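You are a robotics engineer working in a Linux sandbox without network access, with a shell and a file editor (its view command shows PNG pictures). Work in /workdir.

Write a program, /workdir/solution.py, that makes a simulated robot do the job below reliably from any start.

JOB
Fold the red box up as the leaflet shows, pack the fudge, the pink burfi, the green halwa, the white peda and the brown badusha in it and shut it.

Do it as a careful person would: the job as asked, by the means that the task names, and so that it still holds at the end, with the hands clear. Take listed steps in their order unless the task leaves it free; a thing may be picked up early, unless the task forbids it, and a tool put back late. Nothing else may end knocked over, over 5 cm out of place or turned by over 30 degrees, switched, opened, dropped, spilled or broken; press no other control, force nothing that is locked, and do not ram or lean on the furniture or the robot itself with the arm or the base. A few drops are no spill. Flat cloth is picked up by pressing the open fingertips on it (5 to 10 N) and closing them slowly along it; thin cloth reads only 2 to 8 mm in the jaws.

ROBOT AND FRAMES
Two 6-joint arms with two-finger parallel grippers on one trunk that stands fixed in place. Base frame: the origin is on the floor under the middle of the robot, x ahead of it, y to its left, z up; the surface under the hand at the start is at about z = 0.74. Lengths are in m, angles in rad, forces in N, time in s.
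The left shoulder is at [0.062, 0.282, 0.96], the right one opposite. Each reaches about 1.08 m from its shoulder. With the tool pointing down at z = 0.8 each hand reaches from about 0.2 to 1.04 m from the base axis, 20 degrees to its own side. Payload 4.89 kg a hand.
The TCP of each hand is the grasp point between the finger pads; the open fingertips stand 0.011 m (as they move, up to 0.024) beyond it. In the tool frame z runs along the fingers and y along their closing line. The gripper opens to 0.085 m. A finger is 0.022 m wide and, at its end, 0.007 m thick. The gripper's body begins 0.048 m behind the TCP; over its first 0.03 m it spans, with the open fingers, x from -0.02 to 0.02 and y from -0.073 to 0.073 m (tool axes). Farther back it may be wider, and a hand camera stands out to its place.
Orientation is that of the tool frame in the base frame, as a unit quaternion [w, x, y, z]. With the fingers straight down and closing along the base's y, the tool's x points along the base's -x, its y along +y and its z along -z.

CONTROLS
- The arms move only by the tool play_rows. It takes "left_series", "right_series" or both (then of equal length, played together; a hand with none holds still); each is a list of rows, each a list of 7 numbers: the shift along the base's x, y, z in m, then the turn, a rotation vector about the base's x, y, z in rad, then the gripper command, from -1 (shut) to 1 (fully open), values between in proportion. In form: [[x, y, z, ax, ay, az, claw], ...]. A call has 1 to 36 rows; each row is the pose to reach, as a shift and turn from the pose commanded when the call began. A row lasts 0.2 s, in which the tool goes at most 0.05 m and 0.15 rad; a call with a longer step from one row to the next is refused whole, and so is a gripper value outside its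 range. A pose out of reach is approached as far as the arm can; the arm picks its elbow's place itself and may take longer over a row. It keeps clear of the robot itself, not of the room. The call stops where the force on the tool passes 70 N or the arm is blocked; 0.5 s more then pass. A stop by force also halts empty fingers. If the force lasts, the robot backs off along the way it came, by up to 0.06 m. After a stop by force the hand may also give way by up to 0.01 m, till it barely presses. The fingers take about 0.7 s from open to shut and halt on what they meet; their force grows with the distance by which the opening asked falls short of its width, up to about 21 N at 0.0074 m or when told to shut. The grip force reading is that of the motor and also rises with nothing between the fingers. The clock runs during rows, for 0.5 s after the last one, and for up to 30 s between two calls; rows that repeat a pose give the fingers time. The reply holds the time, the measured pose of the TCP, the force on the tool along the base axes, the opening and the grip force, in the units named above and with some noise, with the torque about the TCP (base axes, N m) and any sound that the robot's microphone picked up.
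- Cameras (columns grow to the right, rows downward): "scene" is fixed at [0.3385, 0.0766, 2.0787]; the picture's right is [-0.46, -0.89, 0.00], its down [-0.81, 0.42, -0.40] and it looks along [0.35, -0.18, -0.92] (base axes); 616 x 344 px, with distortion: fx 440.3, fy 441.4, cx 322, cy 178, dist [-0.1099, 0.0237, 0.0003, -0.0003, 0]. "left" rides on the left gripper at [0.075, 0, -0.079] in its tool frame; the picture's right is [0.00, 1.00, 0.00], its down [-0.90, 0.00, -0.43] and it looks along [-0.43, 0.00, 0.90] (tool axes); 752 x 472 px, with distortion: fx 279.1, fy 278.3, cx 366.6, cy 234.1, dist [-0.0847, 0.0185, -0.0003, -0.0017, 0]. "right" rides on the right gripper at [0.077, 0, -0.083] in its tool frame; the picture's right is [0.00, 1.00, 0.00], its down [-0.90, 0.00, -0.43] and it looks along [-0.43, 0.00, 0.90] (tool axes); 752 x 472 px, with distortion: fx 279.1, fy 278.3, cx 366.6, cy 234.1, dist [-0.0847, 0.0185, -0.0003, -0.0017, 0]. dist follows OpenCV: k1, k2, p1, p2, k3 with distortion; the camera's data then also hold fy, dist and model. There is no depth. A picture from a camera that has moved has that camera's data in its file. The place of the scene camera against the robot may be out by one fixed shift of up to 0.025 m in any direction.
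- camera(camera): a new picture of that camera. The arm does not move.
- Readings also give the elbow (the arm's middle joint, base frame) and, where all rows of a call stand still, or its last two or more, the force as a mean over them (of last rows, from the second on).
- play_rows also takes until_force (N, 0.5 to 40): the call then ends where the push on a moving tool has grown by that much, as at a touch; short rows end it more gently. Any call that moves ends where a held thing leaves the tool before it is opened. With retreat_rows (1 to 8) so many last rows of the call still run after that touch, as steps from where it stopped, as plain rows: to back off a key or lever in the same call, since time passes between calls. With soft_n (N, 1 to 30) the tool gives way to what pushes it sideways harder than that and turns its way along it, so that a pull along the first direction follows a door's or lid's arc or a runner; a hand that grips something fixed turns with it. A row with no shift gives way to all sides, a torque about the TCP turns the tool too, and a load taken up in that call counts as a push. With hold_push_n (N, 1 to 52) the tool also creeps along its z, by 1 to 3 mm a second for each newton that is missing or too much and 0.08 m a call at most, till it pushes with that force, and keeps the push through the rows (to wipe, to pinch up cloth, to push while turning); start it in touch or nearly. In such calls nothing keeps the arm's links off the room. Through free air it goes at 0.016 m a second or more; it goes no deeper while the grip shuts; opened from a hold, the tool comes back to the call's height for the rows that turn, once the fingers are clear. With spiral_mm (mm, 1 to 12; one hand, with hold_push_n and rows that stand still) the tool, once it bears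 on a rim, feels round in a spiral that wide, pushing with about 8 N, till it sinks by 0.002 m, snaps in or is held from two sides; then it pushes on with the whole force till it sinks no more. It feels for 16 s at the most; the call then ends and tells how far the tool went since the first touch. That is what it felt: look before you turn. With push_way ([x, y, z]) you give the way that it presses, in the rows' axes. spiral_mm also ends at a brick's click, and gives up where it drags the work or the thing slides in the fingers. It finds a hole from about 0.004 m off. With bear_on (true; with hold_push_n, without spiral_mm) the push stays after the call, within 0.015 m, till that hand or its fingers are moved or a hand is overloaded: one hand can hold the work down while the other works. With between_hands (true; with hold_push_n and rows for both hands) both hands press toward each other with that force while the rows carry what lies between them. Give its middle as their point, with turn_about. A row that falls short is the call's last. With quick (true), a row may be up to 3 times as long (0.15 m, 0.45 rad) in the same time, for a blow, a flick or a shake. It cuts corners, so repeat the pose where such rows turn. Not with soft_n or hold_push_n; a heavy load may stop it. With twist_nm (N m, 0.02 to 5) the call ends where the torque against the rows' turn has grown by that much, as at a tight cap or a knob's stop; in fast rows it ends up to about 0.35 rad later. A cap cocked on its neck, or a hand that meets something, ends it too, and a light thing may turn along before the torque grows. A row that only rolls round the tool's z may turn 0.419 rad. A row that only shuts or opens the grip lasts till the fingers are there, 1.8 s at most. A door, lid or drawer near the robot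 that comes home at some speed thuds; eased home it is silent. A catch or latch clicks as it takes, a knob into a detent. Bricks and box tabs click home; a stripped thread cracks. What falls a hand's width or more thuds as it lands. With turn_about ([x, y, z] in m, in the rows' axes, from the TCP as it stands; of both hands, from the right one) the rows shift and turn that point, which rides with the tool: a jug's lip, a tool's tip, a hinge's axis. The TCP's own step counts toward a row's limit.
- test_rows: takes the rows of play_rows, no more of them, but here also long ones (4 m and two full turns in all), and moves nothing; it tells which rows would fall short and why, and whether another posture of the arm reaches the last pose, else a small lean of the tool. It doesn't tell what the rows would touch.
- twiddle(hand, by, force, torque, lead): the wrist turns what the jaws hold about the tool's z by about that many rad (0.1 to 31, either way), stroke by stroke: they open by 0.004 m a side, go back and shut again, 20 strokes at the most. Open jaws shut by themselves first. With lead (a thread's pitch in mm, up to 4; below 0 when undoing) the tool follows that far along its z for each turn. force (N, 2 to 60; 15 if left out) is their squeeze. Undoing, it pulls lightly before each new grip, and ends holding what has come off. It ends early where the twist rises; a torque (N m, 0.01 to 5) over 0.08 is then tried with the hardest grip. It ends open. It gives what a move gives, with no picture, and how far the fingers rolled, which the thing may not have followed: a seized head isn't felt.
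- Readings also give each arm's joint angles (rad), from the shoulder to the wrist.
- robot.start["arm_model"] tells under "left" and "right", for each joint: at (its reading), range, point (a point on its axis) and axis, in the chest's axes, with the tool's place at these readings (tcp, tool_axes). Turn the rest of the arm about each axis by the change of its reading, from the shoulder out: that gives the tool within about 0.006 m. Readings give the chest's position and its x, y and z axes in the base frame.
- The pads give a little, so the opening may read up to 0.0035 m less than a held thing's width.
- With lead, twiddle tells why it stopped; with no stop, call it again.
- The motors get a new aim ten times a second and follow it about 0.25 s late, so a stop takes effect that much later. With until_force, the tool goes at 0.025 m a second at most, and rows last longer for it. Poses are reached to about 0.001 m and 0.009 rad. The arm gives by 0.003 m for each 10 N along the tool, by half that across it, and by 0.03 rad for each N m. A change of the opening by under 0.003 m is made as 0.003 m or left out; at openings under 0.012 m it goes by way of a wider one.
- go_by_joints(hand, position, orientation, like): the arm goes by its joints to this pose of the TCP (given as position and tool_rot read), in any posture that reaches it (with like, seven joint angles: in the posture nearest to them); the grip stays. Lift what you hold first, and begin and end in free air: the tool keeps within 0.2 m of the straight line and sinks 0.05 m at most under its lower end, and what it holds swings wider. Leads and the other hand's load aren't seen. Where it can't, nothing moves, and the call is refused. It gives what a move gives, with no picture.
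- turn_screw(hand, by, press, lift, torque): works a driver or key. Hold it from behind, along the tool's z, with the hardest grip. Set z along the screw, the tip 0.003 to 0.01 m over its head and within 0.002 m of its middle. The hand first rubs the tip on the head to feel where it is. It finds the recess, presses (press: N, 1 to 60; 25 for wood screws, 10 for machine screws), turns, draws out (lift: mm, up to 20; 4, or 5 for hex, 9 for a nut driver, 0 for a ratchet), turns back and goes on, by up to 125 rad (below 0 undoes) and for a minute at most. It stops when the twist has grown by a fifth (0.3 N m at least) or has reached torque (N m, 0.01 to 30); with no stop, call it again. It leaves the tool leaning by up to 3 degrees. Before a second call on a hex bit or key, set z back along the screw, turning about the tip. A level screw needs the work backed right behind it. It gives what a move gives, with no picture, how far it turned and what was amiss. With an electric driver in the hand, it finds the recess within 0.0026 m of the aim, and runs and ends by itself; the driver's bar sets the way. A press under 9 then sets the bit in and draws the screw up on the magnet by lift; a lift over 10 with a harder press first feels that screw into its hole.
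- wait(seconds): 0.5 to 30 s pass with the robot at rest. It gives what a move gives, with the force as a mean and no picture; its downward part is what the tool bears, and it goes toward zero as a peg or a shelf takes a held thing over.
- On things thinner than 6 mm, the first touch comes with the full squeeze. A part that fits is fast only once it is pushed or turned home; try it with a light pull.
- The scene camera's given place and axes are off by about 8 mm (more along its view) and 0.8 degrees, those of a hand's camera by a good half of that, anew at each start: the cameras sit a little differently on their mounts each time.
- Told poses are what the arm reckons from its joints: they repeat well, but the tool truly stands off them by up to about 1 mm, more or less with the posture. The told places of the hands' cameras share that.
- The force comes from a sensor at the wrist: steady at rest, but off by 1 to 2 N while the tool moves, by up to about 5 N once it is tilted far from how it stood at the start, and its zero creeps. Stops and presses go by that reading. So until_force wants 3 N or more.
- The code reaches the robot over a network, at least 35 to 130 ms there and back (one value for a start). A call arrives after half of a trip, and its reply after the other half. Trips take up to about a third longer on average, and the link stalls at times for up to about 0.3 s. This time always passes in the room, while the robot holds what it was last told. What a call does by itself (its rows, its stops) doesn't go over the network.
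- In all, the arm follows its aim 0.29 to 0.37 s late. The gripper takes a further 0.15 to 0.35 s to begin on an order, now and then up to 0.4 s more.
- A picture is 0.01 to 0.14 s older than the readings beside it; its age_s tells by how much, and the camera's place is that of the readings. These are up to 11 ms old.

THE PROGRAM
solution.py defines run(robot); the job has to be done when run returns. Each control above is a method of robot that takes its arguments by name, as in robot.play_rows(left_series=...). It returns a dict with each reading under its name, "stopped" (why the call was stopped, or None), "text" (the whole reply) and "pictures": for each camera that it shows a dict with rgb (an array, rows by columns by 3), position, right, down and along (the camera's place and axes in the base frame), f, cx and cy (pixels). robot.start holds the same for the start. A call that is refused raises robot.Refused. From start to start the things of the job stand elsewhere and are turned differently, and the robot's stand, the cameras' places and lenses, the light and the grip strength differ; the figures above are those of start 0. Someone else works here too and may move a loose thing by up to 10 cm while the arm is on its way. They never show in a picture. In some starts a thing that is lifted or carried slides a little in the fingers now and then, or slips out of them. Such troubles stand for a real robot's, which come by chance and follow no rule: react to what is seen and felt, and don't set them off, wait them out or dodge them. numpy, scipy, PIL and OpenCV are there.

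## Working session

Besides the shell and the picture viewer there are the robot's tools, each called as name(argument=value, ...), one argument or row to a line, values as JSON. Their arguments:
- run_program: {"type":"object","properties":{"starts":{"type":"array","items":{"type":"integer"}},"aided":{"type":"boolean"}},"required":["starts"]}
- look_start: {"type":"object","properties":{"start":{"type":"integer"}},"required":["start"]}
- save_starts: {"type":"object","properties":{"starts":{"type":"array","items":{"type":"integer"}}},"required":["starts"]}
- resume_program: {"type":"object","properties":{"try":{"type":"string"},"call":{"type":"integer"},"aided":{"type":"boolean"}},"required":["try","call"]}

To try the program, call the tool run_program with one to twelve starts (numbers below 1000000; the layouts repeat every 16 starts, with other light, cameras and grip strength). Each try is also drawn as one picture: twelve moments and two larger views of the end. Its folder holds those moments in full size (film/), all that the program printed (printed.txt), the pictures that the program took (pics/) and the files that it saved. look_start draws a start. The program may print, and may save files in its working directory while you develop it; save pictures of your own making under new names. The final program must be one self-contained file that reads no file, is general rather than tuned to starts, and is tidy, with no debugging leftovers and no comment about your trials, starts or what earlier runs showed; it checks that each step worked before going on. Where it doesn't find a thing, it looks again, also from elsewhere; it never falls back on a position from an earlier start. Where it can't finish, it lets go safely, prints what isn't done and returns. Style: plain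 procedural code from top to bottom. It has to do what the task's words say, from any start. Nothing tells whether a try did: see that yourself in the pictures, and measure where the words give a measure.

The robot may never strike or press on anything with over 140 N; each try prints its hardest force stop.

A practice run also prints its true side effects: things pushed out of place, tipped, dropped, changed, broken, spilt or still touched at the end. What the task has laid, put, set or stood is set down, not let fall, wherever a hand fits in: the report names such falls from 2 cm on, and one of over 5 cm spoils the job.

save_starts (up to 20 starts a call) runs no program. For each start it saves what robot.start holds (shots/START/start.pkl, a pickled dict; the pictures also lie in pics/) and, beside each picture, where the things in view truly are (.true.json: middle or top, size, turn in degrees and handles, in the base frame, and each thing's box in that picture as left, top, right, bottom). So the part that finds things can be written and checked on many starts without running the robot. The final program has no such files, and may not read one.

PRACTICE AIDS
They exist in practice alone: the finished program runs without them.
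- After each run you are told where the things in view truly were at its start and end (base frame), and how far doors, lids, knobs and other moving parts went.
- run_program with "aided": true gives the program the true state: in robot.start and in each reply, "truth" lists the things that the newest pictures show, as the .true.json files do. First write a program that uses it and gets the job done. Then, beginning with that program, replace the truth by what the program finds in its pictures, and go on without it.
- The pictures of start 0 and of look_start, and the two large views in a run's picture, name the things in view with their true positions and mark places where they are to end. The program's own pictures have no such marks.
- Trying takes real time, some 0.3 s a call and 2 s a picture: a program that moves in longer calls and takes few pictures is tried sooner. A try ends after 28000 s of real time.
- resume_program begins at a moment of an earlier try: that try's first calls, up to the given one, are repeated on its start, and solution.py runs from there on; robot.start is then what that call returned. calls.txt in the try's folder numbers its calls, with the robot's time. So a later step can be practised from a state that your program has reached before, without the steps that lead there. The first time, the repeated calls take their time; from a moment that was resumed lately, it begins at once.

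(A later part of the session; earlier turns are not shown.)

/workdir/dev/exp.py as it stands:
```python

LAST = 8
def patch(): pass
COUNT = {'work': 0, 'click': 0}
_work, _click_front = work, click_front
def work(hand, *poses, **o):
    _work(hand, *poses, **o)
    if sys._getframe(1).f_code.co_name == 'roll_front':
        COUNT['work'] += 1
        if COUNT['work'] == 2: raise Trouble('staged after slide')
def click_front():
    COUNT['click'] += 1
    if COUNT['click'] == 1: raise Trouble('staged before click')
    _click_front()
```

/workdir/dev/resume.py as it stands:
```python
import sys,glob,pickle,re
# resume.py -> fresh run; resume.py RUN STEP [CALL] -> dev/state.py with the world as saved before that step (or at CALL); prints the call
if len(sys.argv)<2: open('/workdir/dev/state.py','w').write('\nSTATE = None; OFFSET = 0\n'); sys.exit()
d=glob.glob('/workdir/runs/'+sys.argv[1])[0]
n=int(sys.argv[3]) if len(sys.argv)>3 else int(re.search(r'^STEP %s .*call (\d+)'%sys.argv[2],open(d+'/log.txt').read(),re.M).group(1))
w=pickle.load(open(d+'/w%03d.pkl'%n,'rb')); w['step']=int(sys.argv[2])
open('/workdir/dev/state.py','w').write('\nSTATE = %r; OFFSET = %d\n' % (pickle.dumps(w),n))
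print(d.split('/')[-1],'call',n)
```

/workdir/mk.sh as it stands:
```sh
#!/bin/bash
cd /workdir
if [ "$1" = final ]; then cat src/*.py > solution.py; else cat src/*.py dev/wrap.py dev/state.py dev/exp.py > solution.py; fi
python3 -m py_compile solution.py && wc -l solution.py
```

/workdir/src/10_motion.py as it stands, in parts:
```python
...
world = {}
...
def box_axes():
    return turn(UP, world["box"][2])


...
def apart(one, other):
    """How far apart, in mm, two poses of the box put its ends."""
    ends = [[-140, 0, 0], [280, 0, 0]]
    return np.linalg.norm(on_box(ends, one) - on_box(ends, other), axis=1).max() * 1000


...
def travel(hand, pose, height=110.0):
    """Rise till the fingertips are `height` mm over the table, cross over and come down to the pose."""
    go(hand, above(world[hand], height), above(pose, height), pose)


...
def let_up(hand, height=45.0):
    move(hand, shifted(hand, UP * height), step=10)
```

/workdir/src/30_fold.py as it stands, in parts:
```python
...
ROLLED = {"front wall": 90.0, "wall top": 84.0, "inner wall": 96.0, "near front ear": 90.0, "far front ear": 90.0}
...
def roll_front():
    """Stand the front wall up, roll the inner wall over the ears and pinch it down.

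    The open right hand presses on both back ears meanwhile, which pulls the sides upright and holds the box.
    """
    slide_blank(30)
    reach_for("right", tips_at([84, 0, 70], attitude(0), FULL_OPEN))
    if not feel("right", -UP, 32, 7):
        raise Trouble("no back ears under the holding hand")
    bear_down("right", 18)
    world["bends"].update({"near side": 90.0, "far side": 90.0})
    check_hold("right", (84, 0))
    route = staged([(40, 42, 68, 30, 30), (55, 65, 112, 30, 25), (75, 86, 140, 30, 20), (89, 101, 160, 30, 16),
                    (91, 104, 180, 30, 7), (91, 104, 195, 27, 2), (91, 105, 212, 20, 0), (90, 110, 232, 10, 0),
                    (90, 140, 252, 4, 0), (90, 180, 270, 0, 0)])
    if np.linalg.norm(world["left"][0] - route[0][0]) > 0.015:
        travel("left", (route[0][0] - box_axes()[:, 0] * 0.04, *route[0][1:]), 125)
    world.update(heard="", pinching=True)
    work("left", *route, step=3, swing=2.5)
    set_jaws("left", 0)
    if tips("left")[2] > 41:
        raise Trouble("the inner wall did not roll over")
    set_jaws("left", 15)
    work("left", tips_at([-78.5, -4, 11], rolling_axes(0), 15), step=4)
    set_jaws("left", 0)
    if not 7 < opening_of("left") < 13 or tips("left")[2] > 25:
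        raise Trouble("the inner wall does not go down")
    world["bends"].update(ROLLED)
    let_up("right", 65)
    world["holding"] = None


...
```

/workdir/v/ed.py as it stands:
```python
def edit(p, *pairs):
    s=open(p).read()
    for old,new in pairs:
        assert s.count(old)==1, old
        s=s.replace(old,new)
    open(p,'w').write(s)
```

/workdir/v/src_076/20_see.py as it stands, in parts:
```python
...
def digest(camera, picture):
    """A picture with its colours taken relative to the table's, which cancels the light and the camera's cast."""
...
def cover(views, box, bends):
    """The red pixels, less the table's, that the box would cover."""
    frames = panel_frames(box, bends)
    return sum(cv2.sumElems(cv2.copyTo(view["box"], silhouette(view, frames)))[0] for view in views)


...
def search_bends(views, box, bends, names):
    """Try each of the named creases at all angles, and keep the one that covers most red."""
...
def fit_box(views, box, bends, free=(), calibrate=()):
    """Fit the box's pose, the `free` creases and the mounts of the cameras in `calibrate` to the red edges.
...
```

```bash
cd /workdir && cut -c1-200 runs/079_start77/log.txt | grep -v "CAM"
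```

```text
STEP 8 lock_front call 212 cpu 1
213 t338 reach_for<roll_front r(84.2 0.2 123.1) F(0.2 0.4 0.4) w85.2 g0.1 box=(-0 0 2 y-0 t0) IW=28 WT=1 FW=40 RFE=79 LBE=80 RBE=82 LFE=79 LS=69 
  LOOK n492 s0.008 err(-0.4 -0.8 y0.0) 
217 t340 travel<reach_for r(84.5 0.5 69.9) F(0.2 0.3 0.7) w85.2 g0.0 box=(-0 -1 2 y0 t0) 
218 t345 feel<roll_front r(84.8 1.1 47.9) F(1.1 -1.0 4.6) w87.6 g0.0 box=(-0 -1 1 y0 t0) LBE=79 RBE=81 LS=82 STOP 21 (right hand): touch
219 t347 bear_down<roll_front r(84.7 0.6 38.9) F(1.0 -2.7 10.8) w88.0 g0.0 LBE=80 RFE=88 LS=91 RS=91 
  LOOK n397 s0.018 err(-1.1 -0.3 y-0.3) RFE 77/88 
223 t356 roll_front<lock_front l(-74.6 0.4 63.3) F(-1.2 1.4 2.5) w49.2 g0.1 box=(-0 1 1 y-0 t0) WT=12 IW=55 FW=90 RBE=82 RFE=90 LFE=90 LS=92 
224 t361 roll_front<lock_front l(-75.8 0.4 33.5) F(4.5 2.4 14.6) w16.4 g11.6 WT=24 IW=135 FW=91 
225 t363 set_jaws<roll_front l(-76.4 0.6 32.1) F(3.3 0.6 12.4) w14.4 g21.4 WT=32 IW=133 
226 t365 set_jaws<roll_front l(-75.6 0.4 32.0) F(3.3 1.6 1.4) w17.2 g3.5 box=(-1 1 1 y-0 t0) WT=26 FW=90 
227 t367 roll_front<lock_front l(-75.6 -2.1 20.1) F(2.9 1.6 0.5) w17.6 g3.8 box=(-1 1 2 y-0 t0) IW=130 WT=35 STOP 3 (left hand): the held thing left the tool; the commanded pose is now the measured on
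228 t369 roll_front<lock_front l(-75.8 -3.2 15.0) F(2.9 2.0 0.6) w17.2 g3.6 box=(-1 1 1 y-0 t0) IW=129 WT=39 STOP 3 (left hand): the held thing left the tool; the commanded pose is now the measured on
229 t370 roll_front<lock_front l(-76.3 -3.7 14.2) F(3.7 1.8 0.9) w16.8 g3.0 IW=128 WT=40 STOP 2 (left hand): the held thing left the tool; the commanded pose is now the measured one
230 t372 roll_front<lock_front l(-76.5 -3.7 13.7) F(3.8 2.1 0.9) w16.4 g2.3 IW=127 WT=41 STOP 1 (left hand): the held thing left the tool; the commanded pose is now the measured one
231 t373 roll_front<lock_front l(-77.2 -3.9 13.1) F(4.4 0.8 4.5) w16.4 g2.4 IW=128 FW=91 WT=42 
  !! TROUBLE staged after slide
232 t376 set_jaws<stand_back l(-77.0 -9.2 24.9) F(0.8 0.5 0.2) w85.2 g0.0 box=(-1 1 2 y-0 t0) FW=52 IW=78 WT=21 
233 t379 stand_back<stand_back l(-78.8 -8.9 253.1) F(0.8 0.3 0.4) w85.2 g0.1 r(83.8 -0.4 243.4) F(-0.1 0.8 -0.8) w85.2 g0.0 box=(-1 -0 2 y-0 t0) IW=76 LBE=78 RBE=81 RFE=79 LFE=79 RS=77 
234 t383 stand_back<stand_back l(-470.8 58.6 355.4) F(0.6 0.2 0.5) r(-26.8 35.2 355.6) F(-0.1 0.4 -0.8) LS=76 
  LOOK n589 s0.014 err(1.2 -1.0 y-0.3) FW 72/52 WT 0/21 IW 16/76 RS 74/77 LS 74/76 RFE 80/79 RBE 76/81 LFE 76/79 LBE 75/78 
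238 t389 reach_for<roll_front r(84.1 0.4 123.0) F(0.7 0.4 0.1) w85.2 g0.0 box=(1 -1 2 y-0 t0) 
  LOOK n423 s0.066 err(-0.0 -1.0 y-0.2) FW 72/52 WT 0/21 IW 16/76 
242 t391 travel<reach_for r(83.9 0.6 69.4) F(0.3 0.4 -0.3) w85.2 g0.0 box=(-0 -1 2 y-0 t0) 
243 t395 feel<roll_front r(83.9 1.4 51.1) F(0.4 0.1 3.7) w87.6 g0.7 box=(-0 0 1 y-0 t0) RBE=80 LS=84 RS=84 LFE=82 STOP 17 (right hand): touch
244 t397 bear_down<roll_front r(83.9 2.0 41.6) F(0.4 -0.9 12.2) w88.4 g0.0 RBE=81 LS=92 RS=92 LFE=88 
  LOOK n332 s0.015 err(-0.3 0.1 y-0.3) FW 72/52 WT 0/21 IW 16/76 LFE 76/88 
248 t402 travel<roll_front l(-205.8 -0.4 56.4) F(1.4 1.7 0.9) w34.8 g0.1 box=(-0 0 2 y-0 t0) FW=49 
249 t410 roll_front<lock_front l(-109.1 -0.4 72.2) F(1.1 1.4 -0.1) w48.0 g0.0 RFE=88 
250 t418 roll_front<lock_front l(-74.1 -0.2 35.5) F(12.9 5.1 14.6) w36.8 g6.3 box=(-5 -0 1 y1 t0) IW=98 WT=23 FW=63 RFE=89 LBE=73 RBE=77 LFE=89 
251 t424 set_jaws<roll_front l(-75.9 -0.4 34.3) F(7.3 2.7 12.9) w37.6 g5.6 FW=62 LBE=72 
252 t430 set_jaws<roll_front l(-74.6 -0.2 36.1) F(1.5 -0.5 3.4) w32.4 g1.6 FW=60 RBE=76 
253 t433 roll_front<lock_front l(-78.1 -5.8 21.5) F(0.9 -1.2 4.9) w54.0 g1.2 IW=97 FW=56 WT=24 STOP 4 (left hand): the held thing left the tool; the commanded pose is now the measured one
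254 t434 roll_front<lock_front l(-77.7 -4.7 18.5) F(2.9 1.7 9.5) w58.8 g0.9 FW=54 WT=25 
255 t440 set_jaws<roll_front l(-79.0 -4.6 17.6) F(1.0 2.1 7.2) w64.0 g1.2 IW=98 FW=50 
  !! TROUBLE the inner wall does not go down
256 t446 set_jaws<stand_back l(-77.0 -9.0 31.7) F(1.3 -6.8 18.1) w78.4 g0.1 IW=99 FW=42 WT=26 
257 t449 stand_back<stand_back l(-78.7 -8.0 251.8) F(0.7 0.4 0.6) w85.2 g0.0 r(83.2 0.5 243.4) F(0.1 -0.1 -0.6) w85.2 g0.0 box=(-9 2 2 y-1 t0) IW=76 RBE=71 LBE=69 WT=22 RFE=79 LFE=79 FW=41 RS=77 
258 t453 stand_back<stand_back l(-468.6 57.1 356.6) F(0.1 0.2 1.0) r(-26.0 34.4 356.0) F(0.3 0.1 -0.6) LS=76 
  LOOK n588 s0.016 err(1.0 -0.5 y-0.5) FW 72/41 WT 0/22 IW 11/76 RS 75/77 LS 74/76 RFE 47/79 RBE 65/71 LFE 78/79 LBE 66/69 
262 t458 reach_for<roll_front r(84.4 -0.0 123.2) F(-0.3 -0.4 -0.1) w85.2 g0.1 box=(1 -1 2 y-1 t0) 
  LOOK n413 s0.052 err(-0.3 -1.1 y-0.4) FW 72/41 WT 0/22 IW 11/76 RFE 47/79 
266 t460 travel<reach_for r(84.1 0.4 70.0) F(-0.5 0.6 0.5) w85.2 g0.1 box=(-0 -1 2 y-0 t0) 
267 t466 feel<roll_front r(85.1 0.6 47.1) F(0.7 -0.4 3.9) w88.0 g0.1 LBE=68 RBE=70 LS=87 RS=88 LFE=83 STOP 22 (right hand): touch
268 t468 bear_down<roll_front r(85.0 0.7 41.6) F(1.0 -3.4 17.0) w88.8 g0.1 LS=92 RS=92 LFE=88 
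269 t469 bear_down<roll_front r(85.0 0.6 41.6) F(0.8 -1.6 19.0) w88.8 g0.0 box=(-0 -1 2 y-0 t1) 
  LOOK n359 s0.017 err(-0.5 -1.0 y-0.4) FW 72/41 WT 0/22 IW 11/76 RFE 47/79 LFE 78/88 
273 t474 travel<roll_front l(-205.9 -0.9 56.8) F(0.9 1.5 1.0) w34.8 g0.1 box=(-0 -1 2 y1 t1) BW=1 
274 t482 roll_front<lock_front l(-109.0 -0.7 72.5) F(1.2 1.4 0.3) w48.0 g0.1 box=(-0 -1 2 y-0 t1) RFE=88 
275 t490 roll_front<lock_front l(-75.3 -0.8 34.6) F(11.0 3.7 14.0) w38.4 g5.6 box=(-4 -1 1 y2 t0) IW=98 WT=23 FW=62 RFE=89 BW=0 RBE=66 LBE=62 LFE=89 
276 t496 set_jaws<roll_front l(-76.9 -0.7 33.6) F(7.1 3.1 13.0) w39.2 g5.6 FW=60 
277 t503 set_jaws<roll_front l(-76.3 -1.1 34.6) F(0.7 -0.4 4.9) w35.6 g2.7 WT=24 FW=59 
278 t505 roll_front<lock_front l(-78.3 -5.8 21.9) F(0.8 -1.8 4.7) w51.2 g1.4 IW=97 FW=57 STOP 4 (left hand): the held thing left the tool; the commanded pose is now the measured one
279 t506 roll_front<lock_front l(-78.0 -4.0 18.8) F(3.4 2.6 10.0) w57.2 g1.1 FW=55 
280 t512 set_jaws<roll_front l(-78.9 -4.3 17.6) F(1.7 2.8 7.0) w63.6 g1.7 IW=98 FW=50 WT=25 
  !! TROUBLE the inner wall does not go down
281 t518 set_jaws<stand_back l(-77.0 -8.3 32.1) F(1.0 -7.1 17.7) w78.4 g0.1 box=(-5 -0 1 y2 t0) IW=99 FW=42 WT=26 
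282 t521 stand_back<stand_back l(-78.9 -8.0 251.0) F(0.8 0.4 0.2) w85.2 g0.1 r(84.6 -0.6 244.1) F(0.4 -0.3 -0.6) w85.2 g0.1 box=(-7 0 2 y-0 t0) IW=76 WT=22 RBE=63 RFE=79 LFE=79 FW=41 RS=77 
283 t525 stand_back<stand_back l(-461.9 47.6 356.9) F(0.0 -0.4 0.9) r(-17.9 30.4 356.0) F(-0.0 0.2 -1.0) LS=76 
  LOOK n583 s0.017 err(1.6 -0.3 y-0.2) FW 74/41 WT 0/22 IW 9/76 RS 75/77 LS 74/76 RFE 42/79 RBE 58/63 LFE 47/79 LBE 61/62 
287 t530 reach_for<roll_front r(84.4 0.0 123.3) F(-0.2 0.4 0.0) w84.8 g0.0 box=(2 -0 2 y-0 t0) 
  LOOK n418 s0.052 err(-0.2 -0.9 y-0.1) FW 74/41 WT 0/22 IW 9/76 RFE 42/79 LFE 47/79 
291 t532 travel<reach_for r(84.7 0.2 70.3) F(0.2 0.3 0.3) w84.8 g0.1 box=(-0 -1 2 y-0 t0) 
292 t538 feel<roll_front r(84.5 0.0 38.3) F(0.5 0.7 0.3) w84.8 g0.1 LBE=61 RBE=62 
  !! FAILED no back ears under the holding hand
  !! TROUBLE no back ears under the holding hand
293 t541 stand_back<stand_back l(-455.8 43.7 356.9) F(-0.2 -0.3 0.8) r(84.4 0.2 252.3) F(0.5 0.4 -1.1) w84.8 g0.1 LBE=62 RBE=63 
294 t544 stand_back<stand_back l(-455.8 43.8 356.8) F(0.0 0.0 0.8) r(-12.4 29.2 355.5) F(1.1 0.4 -0.9) 
```

```bash
cd /workdir && grep -n "def search_bends" -A22 src/20_see.py; grep -n "^PANELS" -B8 -A24 src/20_see.py; grep -n "def take" -A10 src/20_see.py; grep -n "def cover" -A12 src/20_see.py;  ls runs/079_start77 | tr '\n' ' '; ls runs/078_start77 | tail -60 | tr '\n' ' '
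```

```text
172:def search_bends(views, box, bends, names):
173-    """Try each of the named creases at all angles, and keep the one that covers most red."""
174-    bends = dict(bends)
175-    for name in names:
176-        angles = np.append(bends[name], np.arange(-10.0 if "ear" in name else 0.0, 121, 6))
177-        scores = [cover(views, box, {**bends, name: angle}) - 3 * abs(angle - bends[name]) for angle in angles]
178-        bends[name] = angles[np.argmax(scores)]
179-    return bends
180-
181-
182-def edge_marks(view, frames, reach):
183-    """For the rim points on the box's silhouette: where, within `reach` pixels across the rim, the red ends."""
184-    mask = silhouette(view, frames)
185-    points, ahead = (np.concatenate([on_face(frames[name], RIMS[name][0] + RIMS[name][1] * step, view["place"])
186-                                     for name in PANELS]) for step in (0, 1))
187-    pixels = project(view, points)
188-    along = project(view, ahead) - pixels
189-    outward = along[:, ::-1] * [1, -1] / (np.linalg.norm(along, axis=1, keepdims=True) + 1e-9)
190-
191-    def across(image, steps):
192-        return sample(image, pixels[:, None] + outward[:, None] * np.asarray(steps, float)[None, :, None])
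193-
194-    outward *= np.where(across(mask, [2.5]) > 0, -1, 1)
80-def both_halves(*half):
81-    return [*half, *[(u, -v) for u, v in half[::-1]]]
82-
83-
84-SIDES = {-1: "near", 1: "far"}
85-ENDS = {-1: "front", 1: "back"}
86-WING = [(138.7, 72), (142.5, 83), (150, 92), (163, 102), (186.5, 114.5), (262, 114.5), (278.2, 72)]
87-EAR = [(78.5, 79.5), (137.4, 79.5), (137.4, 115.5), (117.5, 125.5), (78.5, 125.5)]
88:PANELS = {  # name: the panel it hangs on, a point of the crease, the azimuth away from the crease, the outline
89-    "base": (None, (0, 0), 0, both_halves((-81.9, 76.5), (81.9, 76.5))),
90-    "front wall": ("base", (-81.9, 0), 180, both_halves((-132.8, 77.5), (-81.9, 77.5))),
91-    "wall top": ("front wall", (-132.8, 0), 180, both_halves((-139.7, 73.5), (-132.8, 73.5))),
92-    "inner wall": ("wall top", (-139.7, 0), 180,
93-                   both_halves((-188.5, 25), (-191.7, 25), (-191.7, 59), (-188.5, 59), (-188.5, 72.5), (-139.7, 72.5))),
94-    "back wall": ("base", (81.9, 0), 0, both_halves((81.9, 76), (133, 76))),
95-    "lid": ("back wall", (133, 0), 0, both_halves((133, 72), (285, 72))),
96-    "flap": ("lid", (285, 0), 0, both_halves((285, 66.7), (327.5, 55))),
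97-    **{f"{name} wing": ("lid", (0, 72 * side), 90 * side, [(u, v * side) for u, v in WING])
98-       for side, name in SIDES.items()},
99-    **{f"{name} side": ("base", (0, 76.5 * side), 90 * side,
100-                        [(u, v * side) for u, v in ((-78.5, 76.5), (78.5, 76.5), (78.5, 127.5), (-78.5, 127.5))])
101-       for side, name in SIDES.items()},
102-    **{f"{name} {place} ear": (f"{name} side", (78.5 * end, 0), 90 - 90 * end, [(u * end, v * side) for u, v in EAR])
103-       for side, name in SIDES.items() for end, place in ENDS.items()},
104-}
105-
106-
107-def rim_marks(outline, pitch=5.0):
108-    """Points along an outline, on the card's middle plane, and the outline's direction at each."""
109-    corners = np.array([(u, v, 1.5) for u, v in outline])
110-    points, ways = [], []
111-    for start, end in zip(corners, np.roll(corners, -1, axis=0)):
112-        length = np.linalg.norm(end - start)
30:def take(*cameras):
31-    return [digest(camera, world["robot"].camera(camera=camera)["pictures"][camera]) for camera in cameras]
32-
33-
34-def project(view, points, mount=None):
35-    """The pixels of base-frame points. `mount` (mm and degrees) is how far the camera sits off its told place."""
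36-    mount = world["mounts"][view["camera"]] if mount is None else mount
37-    local = (points - view["place"]) @ view["axes"] - mount[:3] / 1000
38-    local = local @ Rotation.from_rotvec(np.radians(mount[3:])).as_matrix()
39-    x, y = np.moveaxis(local[..., :2] / np.maximum(local[..., 2:], 0.005), -1, 0)
40-    k1, k2, p1, p2, k3 = view["dist"]
147:def cover(views, box, bends):
148-    """The red pixels, less the table's, that the box would cover."""
149-    frames = panel_frames(box, bends)
150-    return sum(cv2.sumElems(cv2.copyTo(view["box"], silhouette(view, frames)))[0] for view in views)
151-
152-
153-def search_box(views, box, yaws, reach):
154-    """The pose, within `reach` of `box` and turned by one of `yaws`, at which the box covers most red."""
155-    plans = [from_above(view, view["box"]) for view in views]
156-    near = np.hypot(*np.moveaxis(PLAN - box[:2], -1, 0)) < reach
157-    best = (-np.inf, box)
158-    for yaw in box[2] + np.asarray(yaws):
159-        frames, total = panel_frames((*box[:2], yaw), world["bends"]), 0
c214.pkl c215.pkl c216.pkl c220.pkl c221.pkl c222.pkl c235.pkl c236.pkl c237.pkl c239.pkl c240.pkl c241.pkl c245.pkl c246.pkl c247.pkl c259.pkl c260.pkl c261.pkl c263.pkl c264.pkl c265.pkl c270.pkl c271.pkl c272.pkl c284.pkl c285.pkl c286.pkl c288.pkl c289.pkl c290.pkl calls.txt film film.png log.txt pics printed.txt solution.py w212.pkl w216.pkl w222.pkl w237.pkl w241.pkl w247.pkl w261.pkl w265.pkl w272.pkl w286.pkl w290.pkl c178.pkl c179.pkl c183.pkl c184.pkl c185.pkl c190.pkl c191.pkl c192.pkl c210.pkl c211.pkl c212.pkl c214.pkl c215.pkl c216.pkl c220.pkl c221.pkl c222.pkl c233.pkl c234.pkl c235.pkl calls.txt film film.png log.txt pics printed.txt solution.py w005.pkl w009.pkl w016.pkl w021.pkl w025.pkl w032.pkl w037.pkl w041.pkl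 w049.pkl w053.pkl w060.pkl w078.pkl w083.pkl w090.pkl w095.pkl w099.pkl w106.pkl w126.pkl w133.pkl w140.pkl w145.pkl w152.pkl w160.pkl w165.pkl w172.pkl w179.pkl w185.pkl w192.pkl w212.pkl w216.pkl w222.pkl w235.pkl w244.pkl 
```

```bash
cd /workdir && cat > /tmp/t1.py <<'EOF'
import glob,pickle,numpy as np
exec(''.join(open(f).read() for f in sorted(glob.glob('src/*.py'))))
def load(d,ns,w):
    world.clear(); world.update(pickle.load(open(f'runs/{d}/w{w}.pkl','rb')))
    return [digest(c,pickle.load(open(f'runs/{d}/c{n}.pkl','rb'))['pic']) for c,n in zip(('left','right','scene'),ns)]
N=("front wall","wall top","inner wall")
for d,ns,w,true in (('079_start77',(235,236,237),237,(52,21,76)),('079_start77',(239,240,241),241,(52,21,76)),('079_start77',(259,260,261),261,(41,22,76)),('078_start77',(210,211,212),212,(40,1,28)),('079_start77',(214,215,216),216,(40,1,28))):
    views=load(d,ns,w); box=world['box']
    print(true, 'covers', [int(cover(views,box,{**world['bends'],**dict(zip(N,g))})) for g in ((41,0,26),(48,21,76),(90,84,96))])
    for g in ((48,21,76),(90,84,96)):
        b={**world['bends'],**dict(zip(N,map(float,g)))}
        b=search_bends(views,box,b,N); s=[round(b[n]) for n in N]
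        bx,b,c=fit_box(views,box,b,sorted(N))
        print('   ',g,s,[round(b[n]) for n in N],c,round(apart(bx,box),1))
EOF
python3 /tmp/t1.py
```

```text
(52, 21, 76) covers [53725, 57449, 55566]
    (48, 21, 76) [54, 21, 76] [56, 8, 95] 667 0.0
    (90, 84, 96) [48, 84, 96] [50, 53, 92] 676 0.3
(52, 21, 76) covers [113544, 119902, 119888]
    (48, 21, 76) [84, 21, 76] [83, 26, 77] 425 0.1
    (90, 84, 96) [54, 84, 96] [54, 87, 96] 440 0.1
(41, 22, 76) covers [55176, 58259, 55910]
    (48, 21, 76) [42, 24, 76] [43, 31, 72] 639 0.2
    (90, 84, 96) [42, 84, 96] [35, 69, 88] 659 0.2
(40, 1, 28) covers [152162, 140185, 135242]
    (48, 21, 76) [36, 0, 36] [40, 5, 25] 494 0.1
    (90, 84, 96) [36, 24, 12] [40, 14, 15] 486 0.1
(40, 1, 28) covers [159309, 152389, 150854]
    (48, 21, 76) [30, 0, 24] [40, 7, 19] 382 0.6
    (90, 84, 96) [36, 0, 12] [40, 7, 19] 387 0.6
```

```bash
cd /workdir && python3 - <<'EOF'
exec(open('v/ed.py').read())
edit('src/30_fold.py', ('''    if np.linalg.norm(world["left"][0] - route[0][0]) > 0.015:
        travel("left", (route[0][0] - box_axes()[:, 0] * 0.04, *route[0][1:]), 125)
    world.update(heard="", pinching=True)
''', '''    if world["bends"]["wall top"] + world["bends"]["inner wall"] > 65:
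        route = route[8:]
    if np.linalg.norm(world["left"][0] - route[0][0]) > 0.015:
        travel("left", (route[0][0] - box_axes()[:, 0] * 0.06, *route[0][1:]), 125)
    world.update(heard="", pinching=True)
    world["bends"].update(ROLLED)
'''),
('''    world["bends"].update(ROLLED)
    let_up("right", 65)''', '''    let_up("right", 65)'''),
('''which pulls the sides upright and holds the box.
''', '''which pulls the sides upright and holds the box.
    An inner wall that already leans in is come at on the level, so that the outer finger catches the front wall.
'''))
EOF
./mk.sh
```

```text
1626 solution.py
```

resume_program(
  try="078_start77",
  call=212,
  aided=true,
)

```text
start 77: the program ran to its end; ended at 481 s after 77 calls; force stops 0; side effects: wr sweet box front is still touched; wr sweet box inner is still touched; picture: runs/080_start77/film.png
truly, at the start (base frame, m): red box middle [0.688, -0.304, 0.741], turned 158.0 degrees; fudge middle [0.905, 0.14, 0.755], turned 126.0 degrees; red box inside top [0.687, -0.306, 0.743], turned 158.0 degrees; pink burfi middle [0.861, 0.105, 0.754], turned 119.0 degrees; green halwa middle [0.81, 0.08, 0.754], turned 125.0 degrees; white peda middle [0.767, 0.044, 0.753], turned 123.0 degrees; brown badusha middle [0.716, 0.019, 0.754], turned 123.0 degrees; red box right side middle [0.593, -0.265, 0.741], turned to -0.0 degrees (shut 90.0, open 0.0); red box right front ear middle [0.634, -0.166, 0.741], turned to -0.0 degrees (shut 90.0, open 0.0); red box right back ear middle [0.553, -0.364, 0.741], turned to 0.0 degrees (shut 90.0, open 0.0); red box front wall middle [0.729, -0.205, 0.741], turned to -0.0 degrees (shut 90.0, open 0.0); red box back wall middle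 [0.647, -0.403, 0.741], turned to -0.0 degrees (shut 90.0, open 0.0); red box wall top middle [0.74, -0.178, 0.741], turned to -0.0 degrees (shut 90.0, open 0.0); red box inner wall middle [0.751, -0.152, 0.741], turned to -0.0 degrees (shut 90.0, open 0.0); red box right lid wing middle [0.522, -0.465, 0.741], turned to 0.0 degrees (shut 90.0, open 0.0); red box left side middle [0.782, -0.343, 0.741], turned to -0.0 degrees (shut 90.0, open 0.0)
truly, at the end (base frame, m): red box middle [0.701, -0.289, 0.742], turned 176.0 degrees; fudge middle [0.905, 0.14, 0.755], turned 126.0 degrees; red box inside top [0.701, -0.29, 0.743], turned 176.0 degrees; pink burfi middle [0.861, 0.105, 0.754], turned 119.0 degrees; green halwa middle [0.81, 0.08, 0.754], turned 125.0 degrees; white peda middle [0.767, 0.044, 0.753], turned 123.0 degrees; brown badusha middle [0.716, 0.019, 0.754], turned 123.0 degrees; red box inner wall middle [0.707, -0.213, 0.768], turned to 98.8 degrees (shut 90.0, open 0.0); red box front wall middle [0.708, -0.207, 0.767], turned to 89.6 degrees (shut 90.0, open 0.0); red box wall top middle [0.707, -0.21, 0.793], turned to 81.7 degrees (shut 90.0, open 0.0); red box right front ear middle [0.66, -0.207, 0.768], turned to 89.6 degrees (shut 90.0, open 0.0); red box left front ear middle [0.755, -0.214, 0.768], turned to 89.6 degrees (shut 90.0, open 0.0); red box right side middle [0.625, -0.283, 0.767], turned to 88.8 degrees (shut 90.0, open 0.0); red box left side middle [0.778, -0.294, 0.767], turned to 88.8 degrees (shut 90.0, open 0.0); red box right back ear middle [0.646, -0.367, 0.768], turned to 81.5 degrees (shut 90.0, open 0.0); red box left back ear middle [0.744, -0.375, 0.768], turned to 79.8 degrees (shut 90.0, open 0.0)
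truly, parts that move: red box right side turns from 90 (shut) to 0 (open) degrees: -0 at the start, -0 to 92 on the way, 88.8 at the end; red box right front ear turns from 90 (shut) to 0 (open) degrees: -0 at the start, -0 to 90.3 on the way, 89.6 at the end; red box right back ear turns from 90 (shut) to 0 (open) degrees: 0 at the start, 0 to 82.6 on the way, 81.5 at the end; red box front wall turns from 90 (shut) to 0 (open) degrees: -0 at the start, -0 to 90.7 on the way, 89.6 at the end; red box back wall turns from 90 (shut) to 0 (open) degrees: -0 at the start, -1.2 to 0.4 on the way, -1.2 at the end; red box wall top turns from 90 (shut) to 0 (open) degrees: -0 at the start, -0 to 82 on the way, 81.7 at the end; red box inner wall turns from 90 (shut) to 0 (open) degrees: -0 at the start, -0 to 135.6 on the way, 98.8 at the end; red box right lid wing turns from 90 (shut) to 0 (open) degrees: 0 at the start, 0 to 0.1 on the way, 0.1 at the end
Trying again, since staged after slide.
Trying again, since staged before click.
{'IW': 99, 'WT': 82, 'FW': 90, 'RFE': 90, 'LFE': 90, 'LBE': 80, 'RS': 89, 'LS': 89, 'RBE': 82, 'BW': -1, 'LID': 0, 'LW': 0, 'RW': 0}
```

```bash
cd /workdir && sed -n '/staged after slide/,$p' runs/080_start77/log.txt | cut -c1-170 | grep -v "CAM\|reach_for"
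```

```text
  !! TROUBLE staged after slide
229 t371 set_jaws<stand_back l(-76.3 -8.4 26.2) F(0.3 0.9 1.2) w84.8 g0.0 FW=52 IW=79 WT=18 
230 t374 stand_back<stand_back l(-78.5 -8.6 254.0) F(0.7 0.7 0.2) w84.8 g0.0 r(83.4 -0.2 242.4) F(0.4 0.4 -0.7) w85.2 g0.1 box=(-1 -0 2 y-0 t0) IW=77 RFE=79 LFE=79 RS=77 
231 t378 stand_back<stand_back l(-469.9 58.3 356.8) F(0.6 -0.2 0.3) r(-26.5 34.4 355.7) F(0.5 -0.2 -0.6) LS=76 
  LOOK n648 s0.003 err(1.1 -1.3 y-0.1) FW 53/52 WT 24/18 IW 98/77 RS 74/77 LS 75/76 RFE 93/79 RBE 73/82 LFE 81/79 LBE 75/80 
  LOOK n437 s0.003 err(-0.4 -1.0 y-0.2) IW 98/77 RFE 93/79 RBE 73/82 
240 t392 feel<roll_front r(84.0 1.7 45.3) F(0.0 -0.5 4.4) w88.0 g0.0 box=(-1 -0 1 y-0 t0) LS=90 RS=90 LFE=87 STOP 22 (right hand): touch
241 t394 bear_down<roll_front r(84.1 2.2 41.7) F(0.5 -0.6 18.6) w88.0 g0.1 box=(-1 -0 2 y-0 t0) LS=92 RS=92 LFE=88 
  LOOK n372 s0.015 err(-0.4 0.0 y-0.3) IW 98/77 RFE 93/79 RBE 73/82 
245 t399 travel<roll_front l(-128.2 -0.1 52.7) F(0.8 1.0 0.5) w47.6 g0.1 box=(-0 0 2 y-0 t0) FW=49 RFE=88 
246 t407 roll_front<lock_front l(-75.3 -0.0 31.3) F(1.8 1.5 6.4) w15.6 g2.6 box=(1 0 1 y-0 t0) WT=32 IW=131 FW=90 RFE=90 LBE=81 RBE=83 LFE=90 
247 t408 roll_front<lock_front l(-76.0 -0.1 30.2) F(2.9 1.1 7.7) w14.8 g9.6 WT=35 FW=91 
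248 t409 set_jaws<roll_front l(-76.5 -0.1 29.4) F(2.0 1.3 6.4) w13.2 g21.9 WT=40 IW=130 
249 t412 set_jaws<roll_front l(-76.3 -0.6 30.3) F(3.2 2.0 1.7) w15.6 g1.3 box=(-0 0 1 y-0 t0) IW=126 FW=90 
250 t413 roll_front<lock_front l(-75.8 -4.1 15.5) F(5.9 1.9 5.8) w16.0 g2.6 IW=129 FW=91 LBE=80 
251 t415 set_jaws<roll_front l(-77.5 -4.1 13.7) F(2.4 1.8 3.6) w11.6 g21.5 IW=126 WT=50 
252 t417 let_up<roll_front r(84.4 0.7 98.1) F(0.7 0.1 -0.7) w84.8 g0.1 box=(1 0 2 y-0 t0) IW=122 WT=57 RBE=82 BW=-1 
  !! TROUBLE staged before click
253 t419 set_jaws<stand_back l(-78.8 -8.6 22.9) F(0.9 0.8 0.3) w84.8 g0.1 box=(-5 -2 2 y1 t0) FW=52 IW=77 WT=28 RFE=79 LFE=79 RBE=81 RS=77 BW=0 
254 t422 stand_back<stand_back l(-79.0 -9.4 254.7) F(1.2 0.3 0.0) w84.8 g0.1 r(84.4 0.3 252.6) F(-0.2 -0.0 -1.3) w84.8 g0.0 
255 t426 stand_back<stand_back l(-469.9 57.2 356.9) F(0.2 0.0 0.7) r(-26.2 33.4 355.9) F(0.6 -0.1 -1.0) LS=76 
  LOOK n713 s0.004 err(1.3 -1.1 y0.1) FW 51/52 WT 52/28 IW 92/77 RS 74/77 LS 75/76 RFE 92/79 RBE 72/81 LFE 85/79 LBE 75/80 
  LOOK n471 s0.003 err(-0.3 -1.0 y0.1) WT 52/28 IW 92/77 RFE 92/79 RBE 72/81 
264 t438 feel<roll_front r(83.9 0.7 47.1) F(0.7 -0.3 4.0) w88.0 g0.1 box=(-0 -1 1 y0 t0) RBE=82 LS=88 RS=89 LFE=85 STOP 21 (right hand): touch
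265 t440 bear_down<roll_front r(83.7 1.7 41.8) F(-0.9 1.1 13.8) w88.0 g0.0 box=(-0 -1 2 y0 t0) LBE=81 LS=92 RS=92 LFE=88 
  LOOK n379 s0.015 err(-0.3 -1.1 y0.0) WT 52/28 IW 92/77 RFE 92/79 RBE 72/82 
269 t444 travel<roll_front l(-129.4 -0.3 52.9) F(1.2 1.6 0.6) w47.2 g0.1 FW=49 RFE=88 
270 t445 travel<roll_front l(-129.3 -0.1 52.0) F(1.6 1.3 0.4) w47.2 g0.0 
271 t454 roll_front<lock_front l(-75.5 0.2 28.1) F(1.5 2.3 0.6) w15.6 g1.1 WT=43 IW=123 FW=90 RFE=90 LFE=90 STOP 36 (left hand): the held thing left the tool; the command
272 t456 roll_front<lock_front l(-76.8 0.2 26.7) F(3.4 0.9 4.9) w12.8 g3.9 box=(-0 -1 1 y0 t0) WT=46 IW=126 
273 t457 set_jaws<roll_front l(-78.0 0.1 26.0) F(3.0 1.9 3.1) w10.4 g20.1 WT=51 IW=125 FW=91 
274 t458 set_jaws<roll_front l(-78.2 -0.5 24.5) F(3.0 -0.4 0.8) w15.6 g1.6 WT=50 IW=122 FW=90 
275 t460 roll_front<lock_front l(-77.4 -3.3 12.9) F(3.1 0.7 3.2) w16.0 g1.1 box=(-0 -0 1 y0 t0) IW=125 FW=91 WT=47 
276 t461 set_jaws<roll_front l(-78.6 -3.5 11.0) F(1.3 1.6 2.4) w9.6 g21.7 IW=124 WT=54 
277 t463 let_up<roll_front r(83.8 -0.3 98.1) F(-0.1 0.1 -0.6) w85.2 g0.1 box=(1 -1 3 y0 t1) IW=122 WT=58 LBE=80 BW=-1 
  LOOK n326 s0.007 err(0.2 0.3 y-0.0) WT 84/58 IW 96/121 RBE 72/82 
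281 t467 travel<click_front r(-79.0 44.8 68.3) F(0.6 -0.5 0.6) box=(0 0 3 y-0 t1) FW=90 
282 t469 feel<click_front r(-78.6 44.9 59.3) F(1.6 -0.7 2.0) WT=59 STOP 9 (right hand): touch
283 t471 bear_down<click_front r(-78.9 45.2 58.5) F(1.2 -6.3 24.4) IW=120 
284 t473 bear_down<click_front r(-78.5 45.1 58.4) F(1.3 -2.3 25.3) box=(0 0 2 y-0 t1) WT=60 
285 t474 set_jaws<click_front l(-79.0 -2.3 11.4) F(1.1 0.8 1.0) w14.4 g0.1 box=(-1 0 2 y-0 t0) IW=107 WT=70 LS=88 RS=88 
286 t475 set_jaws<click_front l(-79.3 -2.5 11.2) F(-0.0 1.8 2.5) w9.2 g21.8 box=(-1 0 2 y-1 t0) IW=110 WT=71 
287 t477 set_jaws<click_front l(-78.9 -3.3 12.7) F(0.7 0.8 0.7) w40.4 g0.1 IW=97 WT=82 LS=89 RS=89 heard: click, click
288 t479 let_up<click_front r(-78.6 42.9 110.1) F(0.3 -0.6 0.8) box=(-2 0 2 y-0 t0) 
289 t481 set_jaws<click_front l(-79.1 -2.1 10.6) F(0.7 0.5 0.6) w9.2 g21.6 box=(0 -1 2 y-0 t0) IW=99 
STEP 9 end call 289
```

```bash
cd /workdir && grep -h "left the tool" runs/0[3-8]*/log.txt | awk '{print $3}' | sort | uniq -c; grep -B2 -A3 "left the tool" runs/061_start19/log.txt | cut -c1-200; grep -h -A1 "set_jaws.*left the tool" runs/05*/log.txt runs/06*/log.txt | cut -c1-190 | head -30
```

```text
      1 let_up<let_go
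      1 pack_sweet<persist
      3 roll_front
     11 roll_front<lock_front
     11 roll_front<persist
      7 set_jaws<grip_lightly
      4 set_jaws<probe
      1 set_jaws<trial
note shove trouble the left hand has missed the front wall
987 t1400 set_jaws<let_go l(-69.0 6.6 13.3) F(-0.4 -0.4 2.4) w38.4 g19.3 box=(0 -1 1 y-1 t0) 
988 t1401 let_up<let_go l(-71.3 4.0 54.9) F(-0.7 -0.5 0.9) w27.6 g0.1 box=(0 2 1 y0 t0) WT=84 STOP 6 (left hand): the held thing left the tool; the commanded pose is now the measured one
989 t1404 stand_back<stand_back l(-71.6 3.9 243.6) F(-0.5 -0.9 0.6) w30.4 g0.0 r(309.5 -37.5 239.8) F(0.1 1.0 -0.5) LID=3 
990 t1406 stand_back<stand_back l(-214.4 50.2 356.7) F(0.4 -0.0 0.4) r(225.1 -13.7 355.9) F(0.1 0.7 -0.5) 
note SHOVED
121 t186 set_jaws<probe l(-374.6 79.3 11.7) F(-0.2 -0.0 0.7) w60.5 g0.0 STOP 1 (left hand): the held thing left the tool; the commanded pose is now the measured one
122 t187 set_jaws<probe l(-374.5 79.4 10.5) F(-0.3 0.1 1.0) w54.3 g0.0 
--
168 t248 set_jaws<probe l(-374.4 79.2 10.2) F(-0.1 0.0 0.7) w52.8 g0.0 STOP 1 (left hand): the held thing left the tool; the commanded pose is now the measured one
note 52.3: 53.2/0.9/1.2 52.8/0.0/2.0  DENT
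--
109 t160 set_jaws<probe l(-304.3 -194.4 11.6) F(-1.1 -0.5 1.1) w55.9 g0.0 STOP 1 (left hand): the held thing left the tool; the commanded pose is now the measured one
note 54.4: 54.8/1.5/1.1 54.0/3.8/1.5 54.0/3.9/1.7 55.9/0.0/1.8  DENT
--
105 t158 set_jaws<probe l(-491.0 -147.2 10.5) F(-0.0 0.3 0.2) w59.5 g1.7 STOP 1 (left hand): the held thing left the tool; the commanded pose is now the measured one
note 54.4: 54.8/1.7/1.3 59.5/1.7/1.8  DENT
--
102 t145 set_jaws<grip_lightly l(-379.3 75.7 11.3) F(-0.4 -0.1 1.5) w60.8 g0.1 STOP 1 (left hand): the held thing left the tool; the commanded pose is now the measured one
103 t146 squeeze<squeeze l(-379.3 75.7 11.5) F(-0.0 -0.4 1.2) w60.8 g0.3 r(299.5 -39.0 239.7) F(0.1 0.4 -0.4) 
--
262 t361 set_jaws<grip_lightly l(-380.3 76.9 10.1) F(-0.1 -0.6 0.9) w57.6 g0.2 STOP 1 (left hand): the held thing left the tool; the commanded pose is now the measured one
263 t362 squeeze<squeeze l(-380.2 77.0 10.3) F(-0.2 -0.8 1.0) w57.6 g0.0 r(299.5 -39.0 239.7) F(1.0 0.3 0.3) 
--
346 t612 set_jaws<grip_lightly l(-177.3 63.8 9.6) F(-0.0 0.4 0.8) w55.3 g0.0 STOP 1 (left hand): the held thing left the tool; the commanded pose is now the measured one
  SQ 54.9>55.3/0.1
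--
832 t1167 set_jaws<grip_lightly l(-176.9 161.9 10.1) F(-1.0 -0.2 0.9) w52.1 g1.8 stops so far: 1, the hardest at 72 N STOP 1 (left hand): the held thing left the tool; the commanded pose is 
  SQ 48.4>52.1/1.6
```

```bash
cd /workdir && python3 dev/resume.py; printf '\nLAST = 99\ndef patch(): pass\n' > dev/exp.py; python3 dev/dry.py; ./mk.sh final; awk 'length>120' solution.py | wc -l; python3 -m pyflakes solution.py 2>&1 | head; cp solution.py v/solution_081.py; cp -r src v/src_081; md5sum solution.py; diff v/solution_076.py solution.py
```

```text
The box is folded, packed and shut.
485 calls 2739 rows 8 checks tripped
1498 solution.py
0
python3.13: No module named pyflakes
7f07d4202cbf757379b5efdbb436a945  solution.py
219c219
<     for _ in range(4):
---
>     for _ in range(20):
656a657,658
>     if world["pinching"]:
>         set_jaws("left", FULL_OPEN)
658c660
<         if opening_of(hand) > 1.5 and grip_force(hand) > 1 or hand == "left" and world["pinching"]:
---
>         if opening_of(hand) > 1.5 and grip_force(hand) > 1:
793a796
> ROLLED = {"front wall": 90.0, "wall top": 84.0, "inner wall": 96.0, "near front ear": 90.0, "far front ear": 90.0}
1031a1035
>     An inner wall that already leans in is come at on the level, so that the outer finger catches the front wall.
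1042a1047,1048
>     if world["bends"]["wall top"] + world["bends"]["inner wall"] > 65:
>         route = route[8:]
1044,1045c1050,1052
<         travel("left", (route[0][0] - box_axes()[:, 0] * 0.04, *route[0][1:]), 125)
<     world["heard"] = ""
---
>         travel("left", (route[0][0] - box_axes()[:, 0] * 0.06, *route[0][1:]), 125)
>     world.update(heard="", pinching=True)
>     world["bends"].update(ROLLED)
1055,1058d1061
<     world["pinching"] = True
<     rolled = {"front wall": 90.0, "wall top": 84.0, "inner wall": 96.0, "near front ear": 90.0, "far front ear": 90.0}
<     world["bends"].update(rolled)
<     world["locked"].extend(rolled)
1065d1067
<     pinch_front()
1081a1084,1089
> def lock_front():
>     roll_front()
>     click_front()
>     world["locked"].extend(ROLLED)
> 
> 
1463,1464c1471
<     ("rolling the inner wall over", roll_front),
<     ("locking the inner wall", click_front),
---
>     ("rolling the inner wall over and locking it", lock_front),
```

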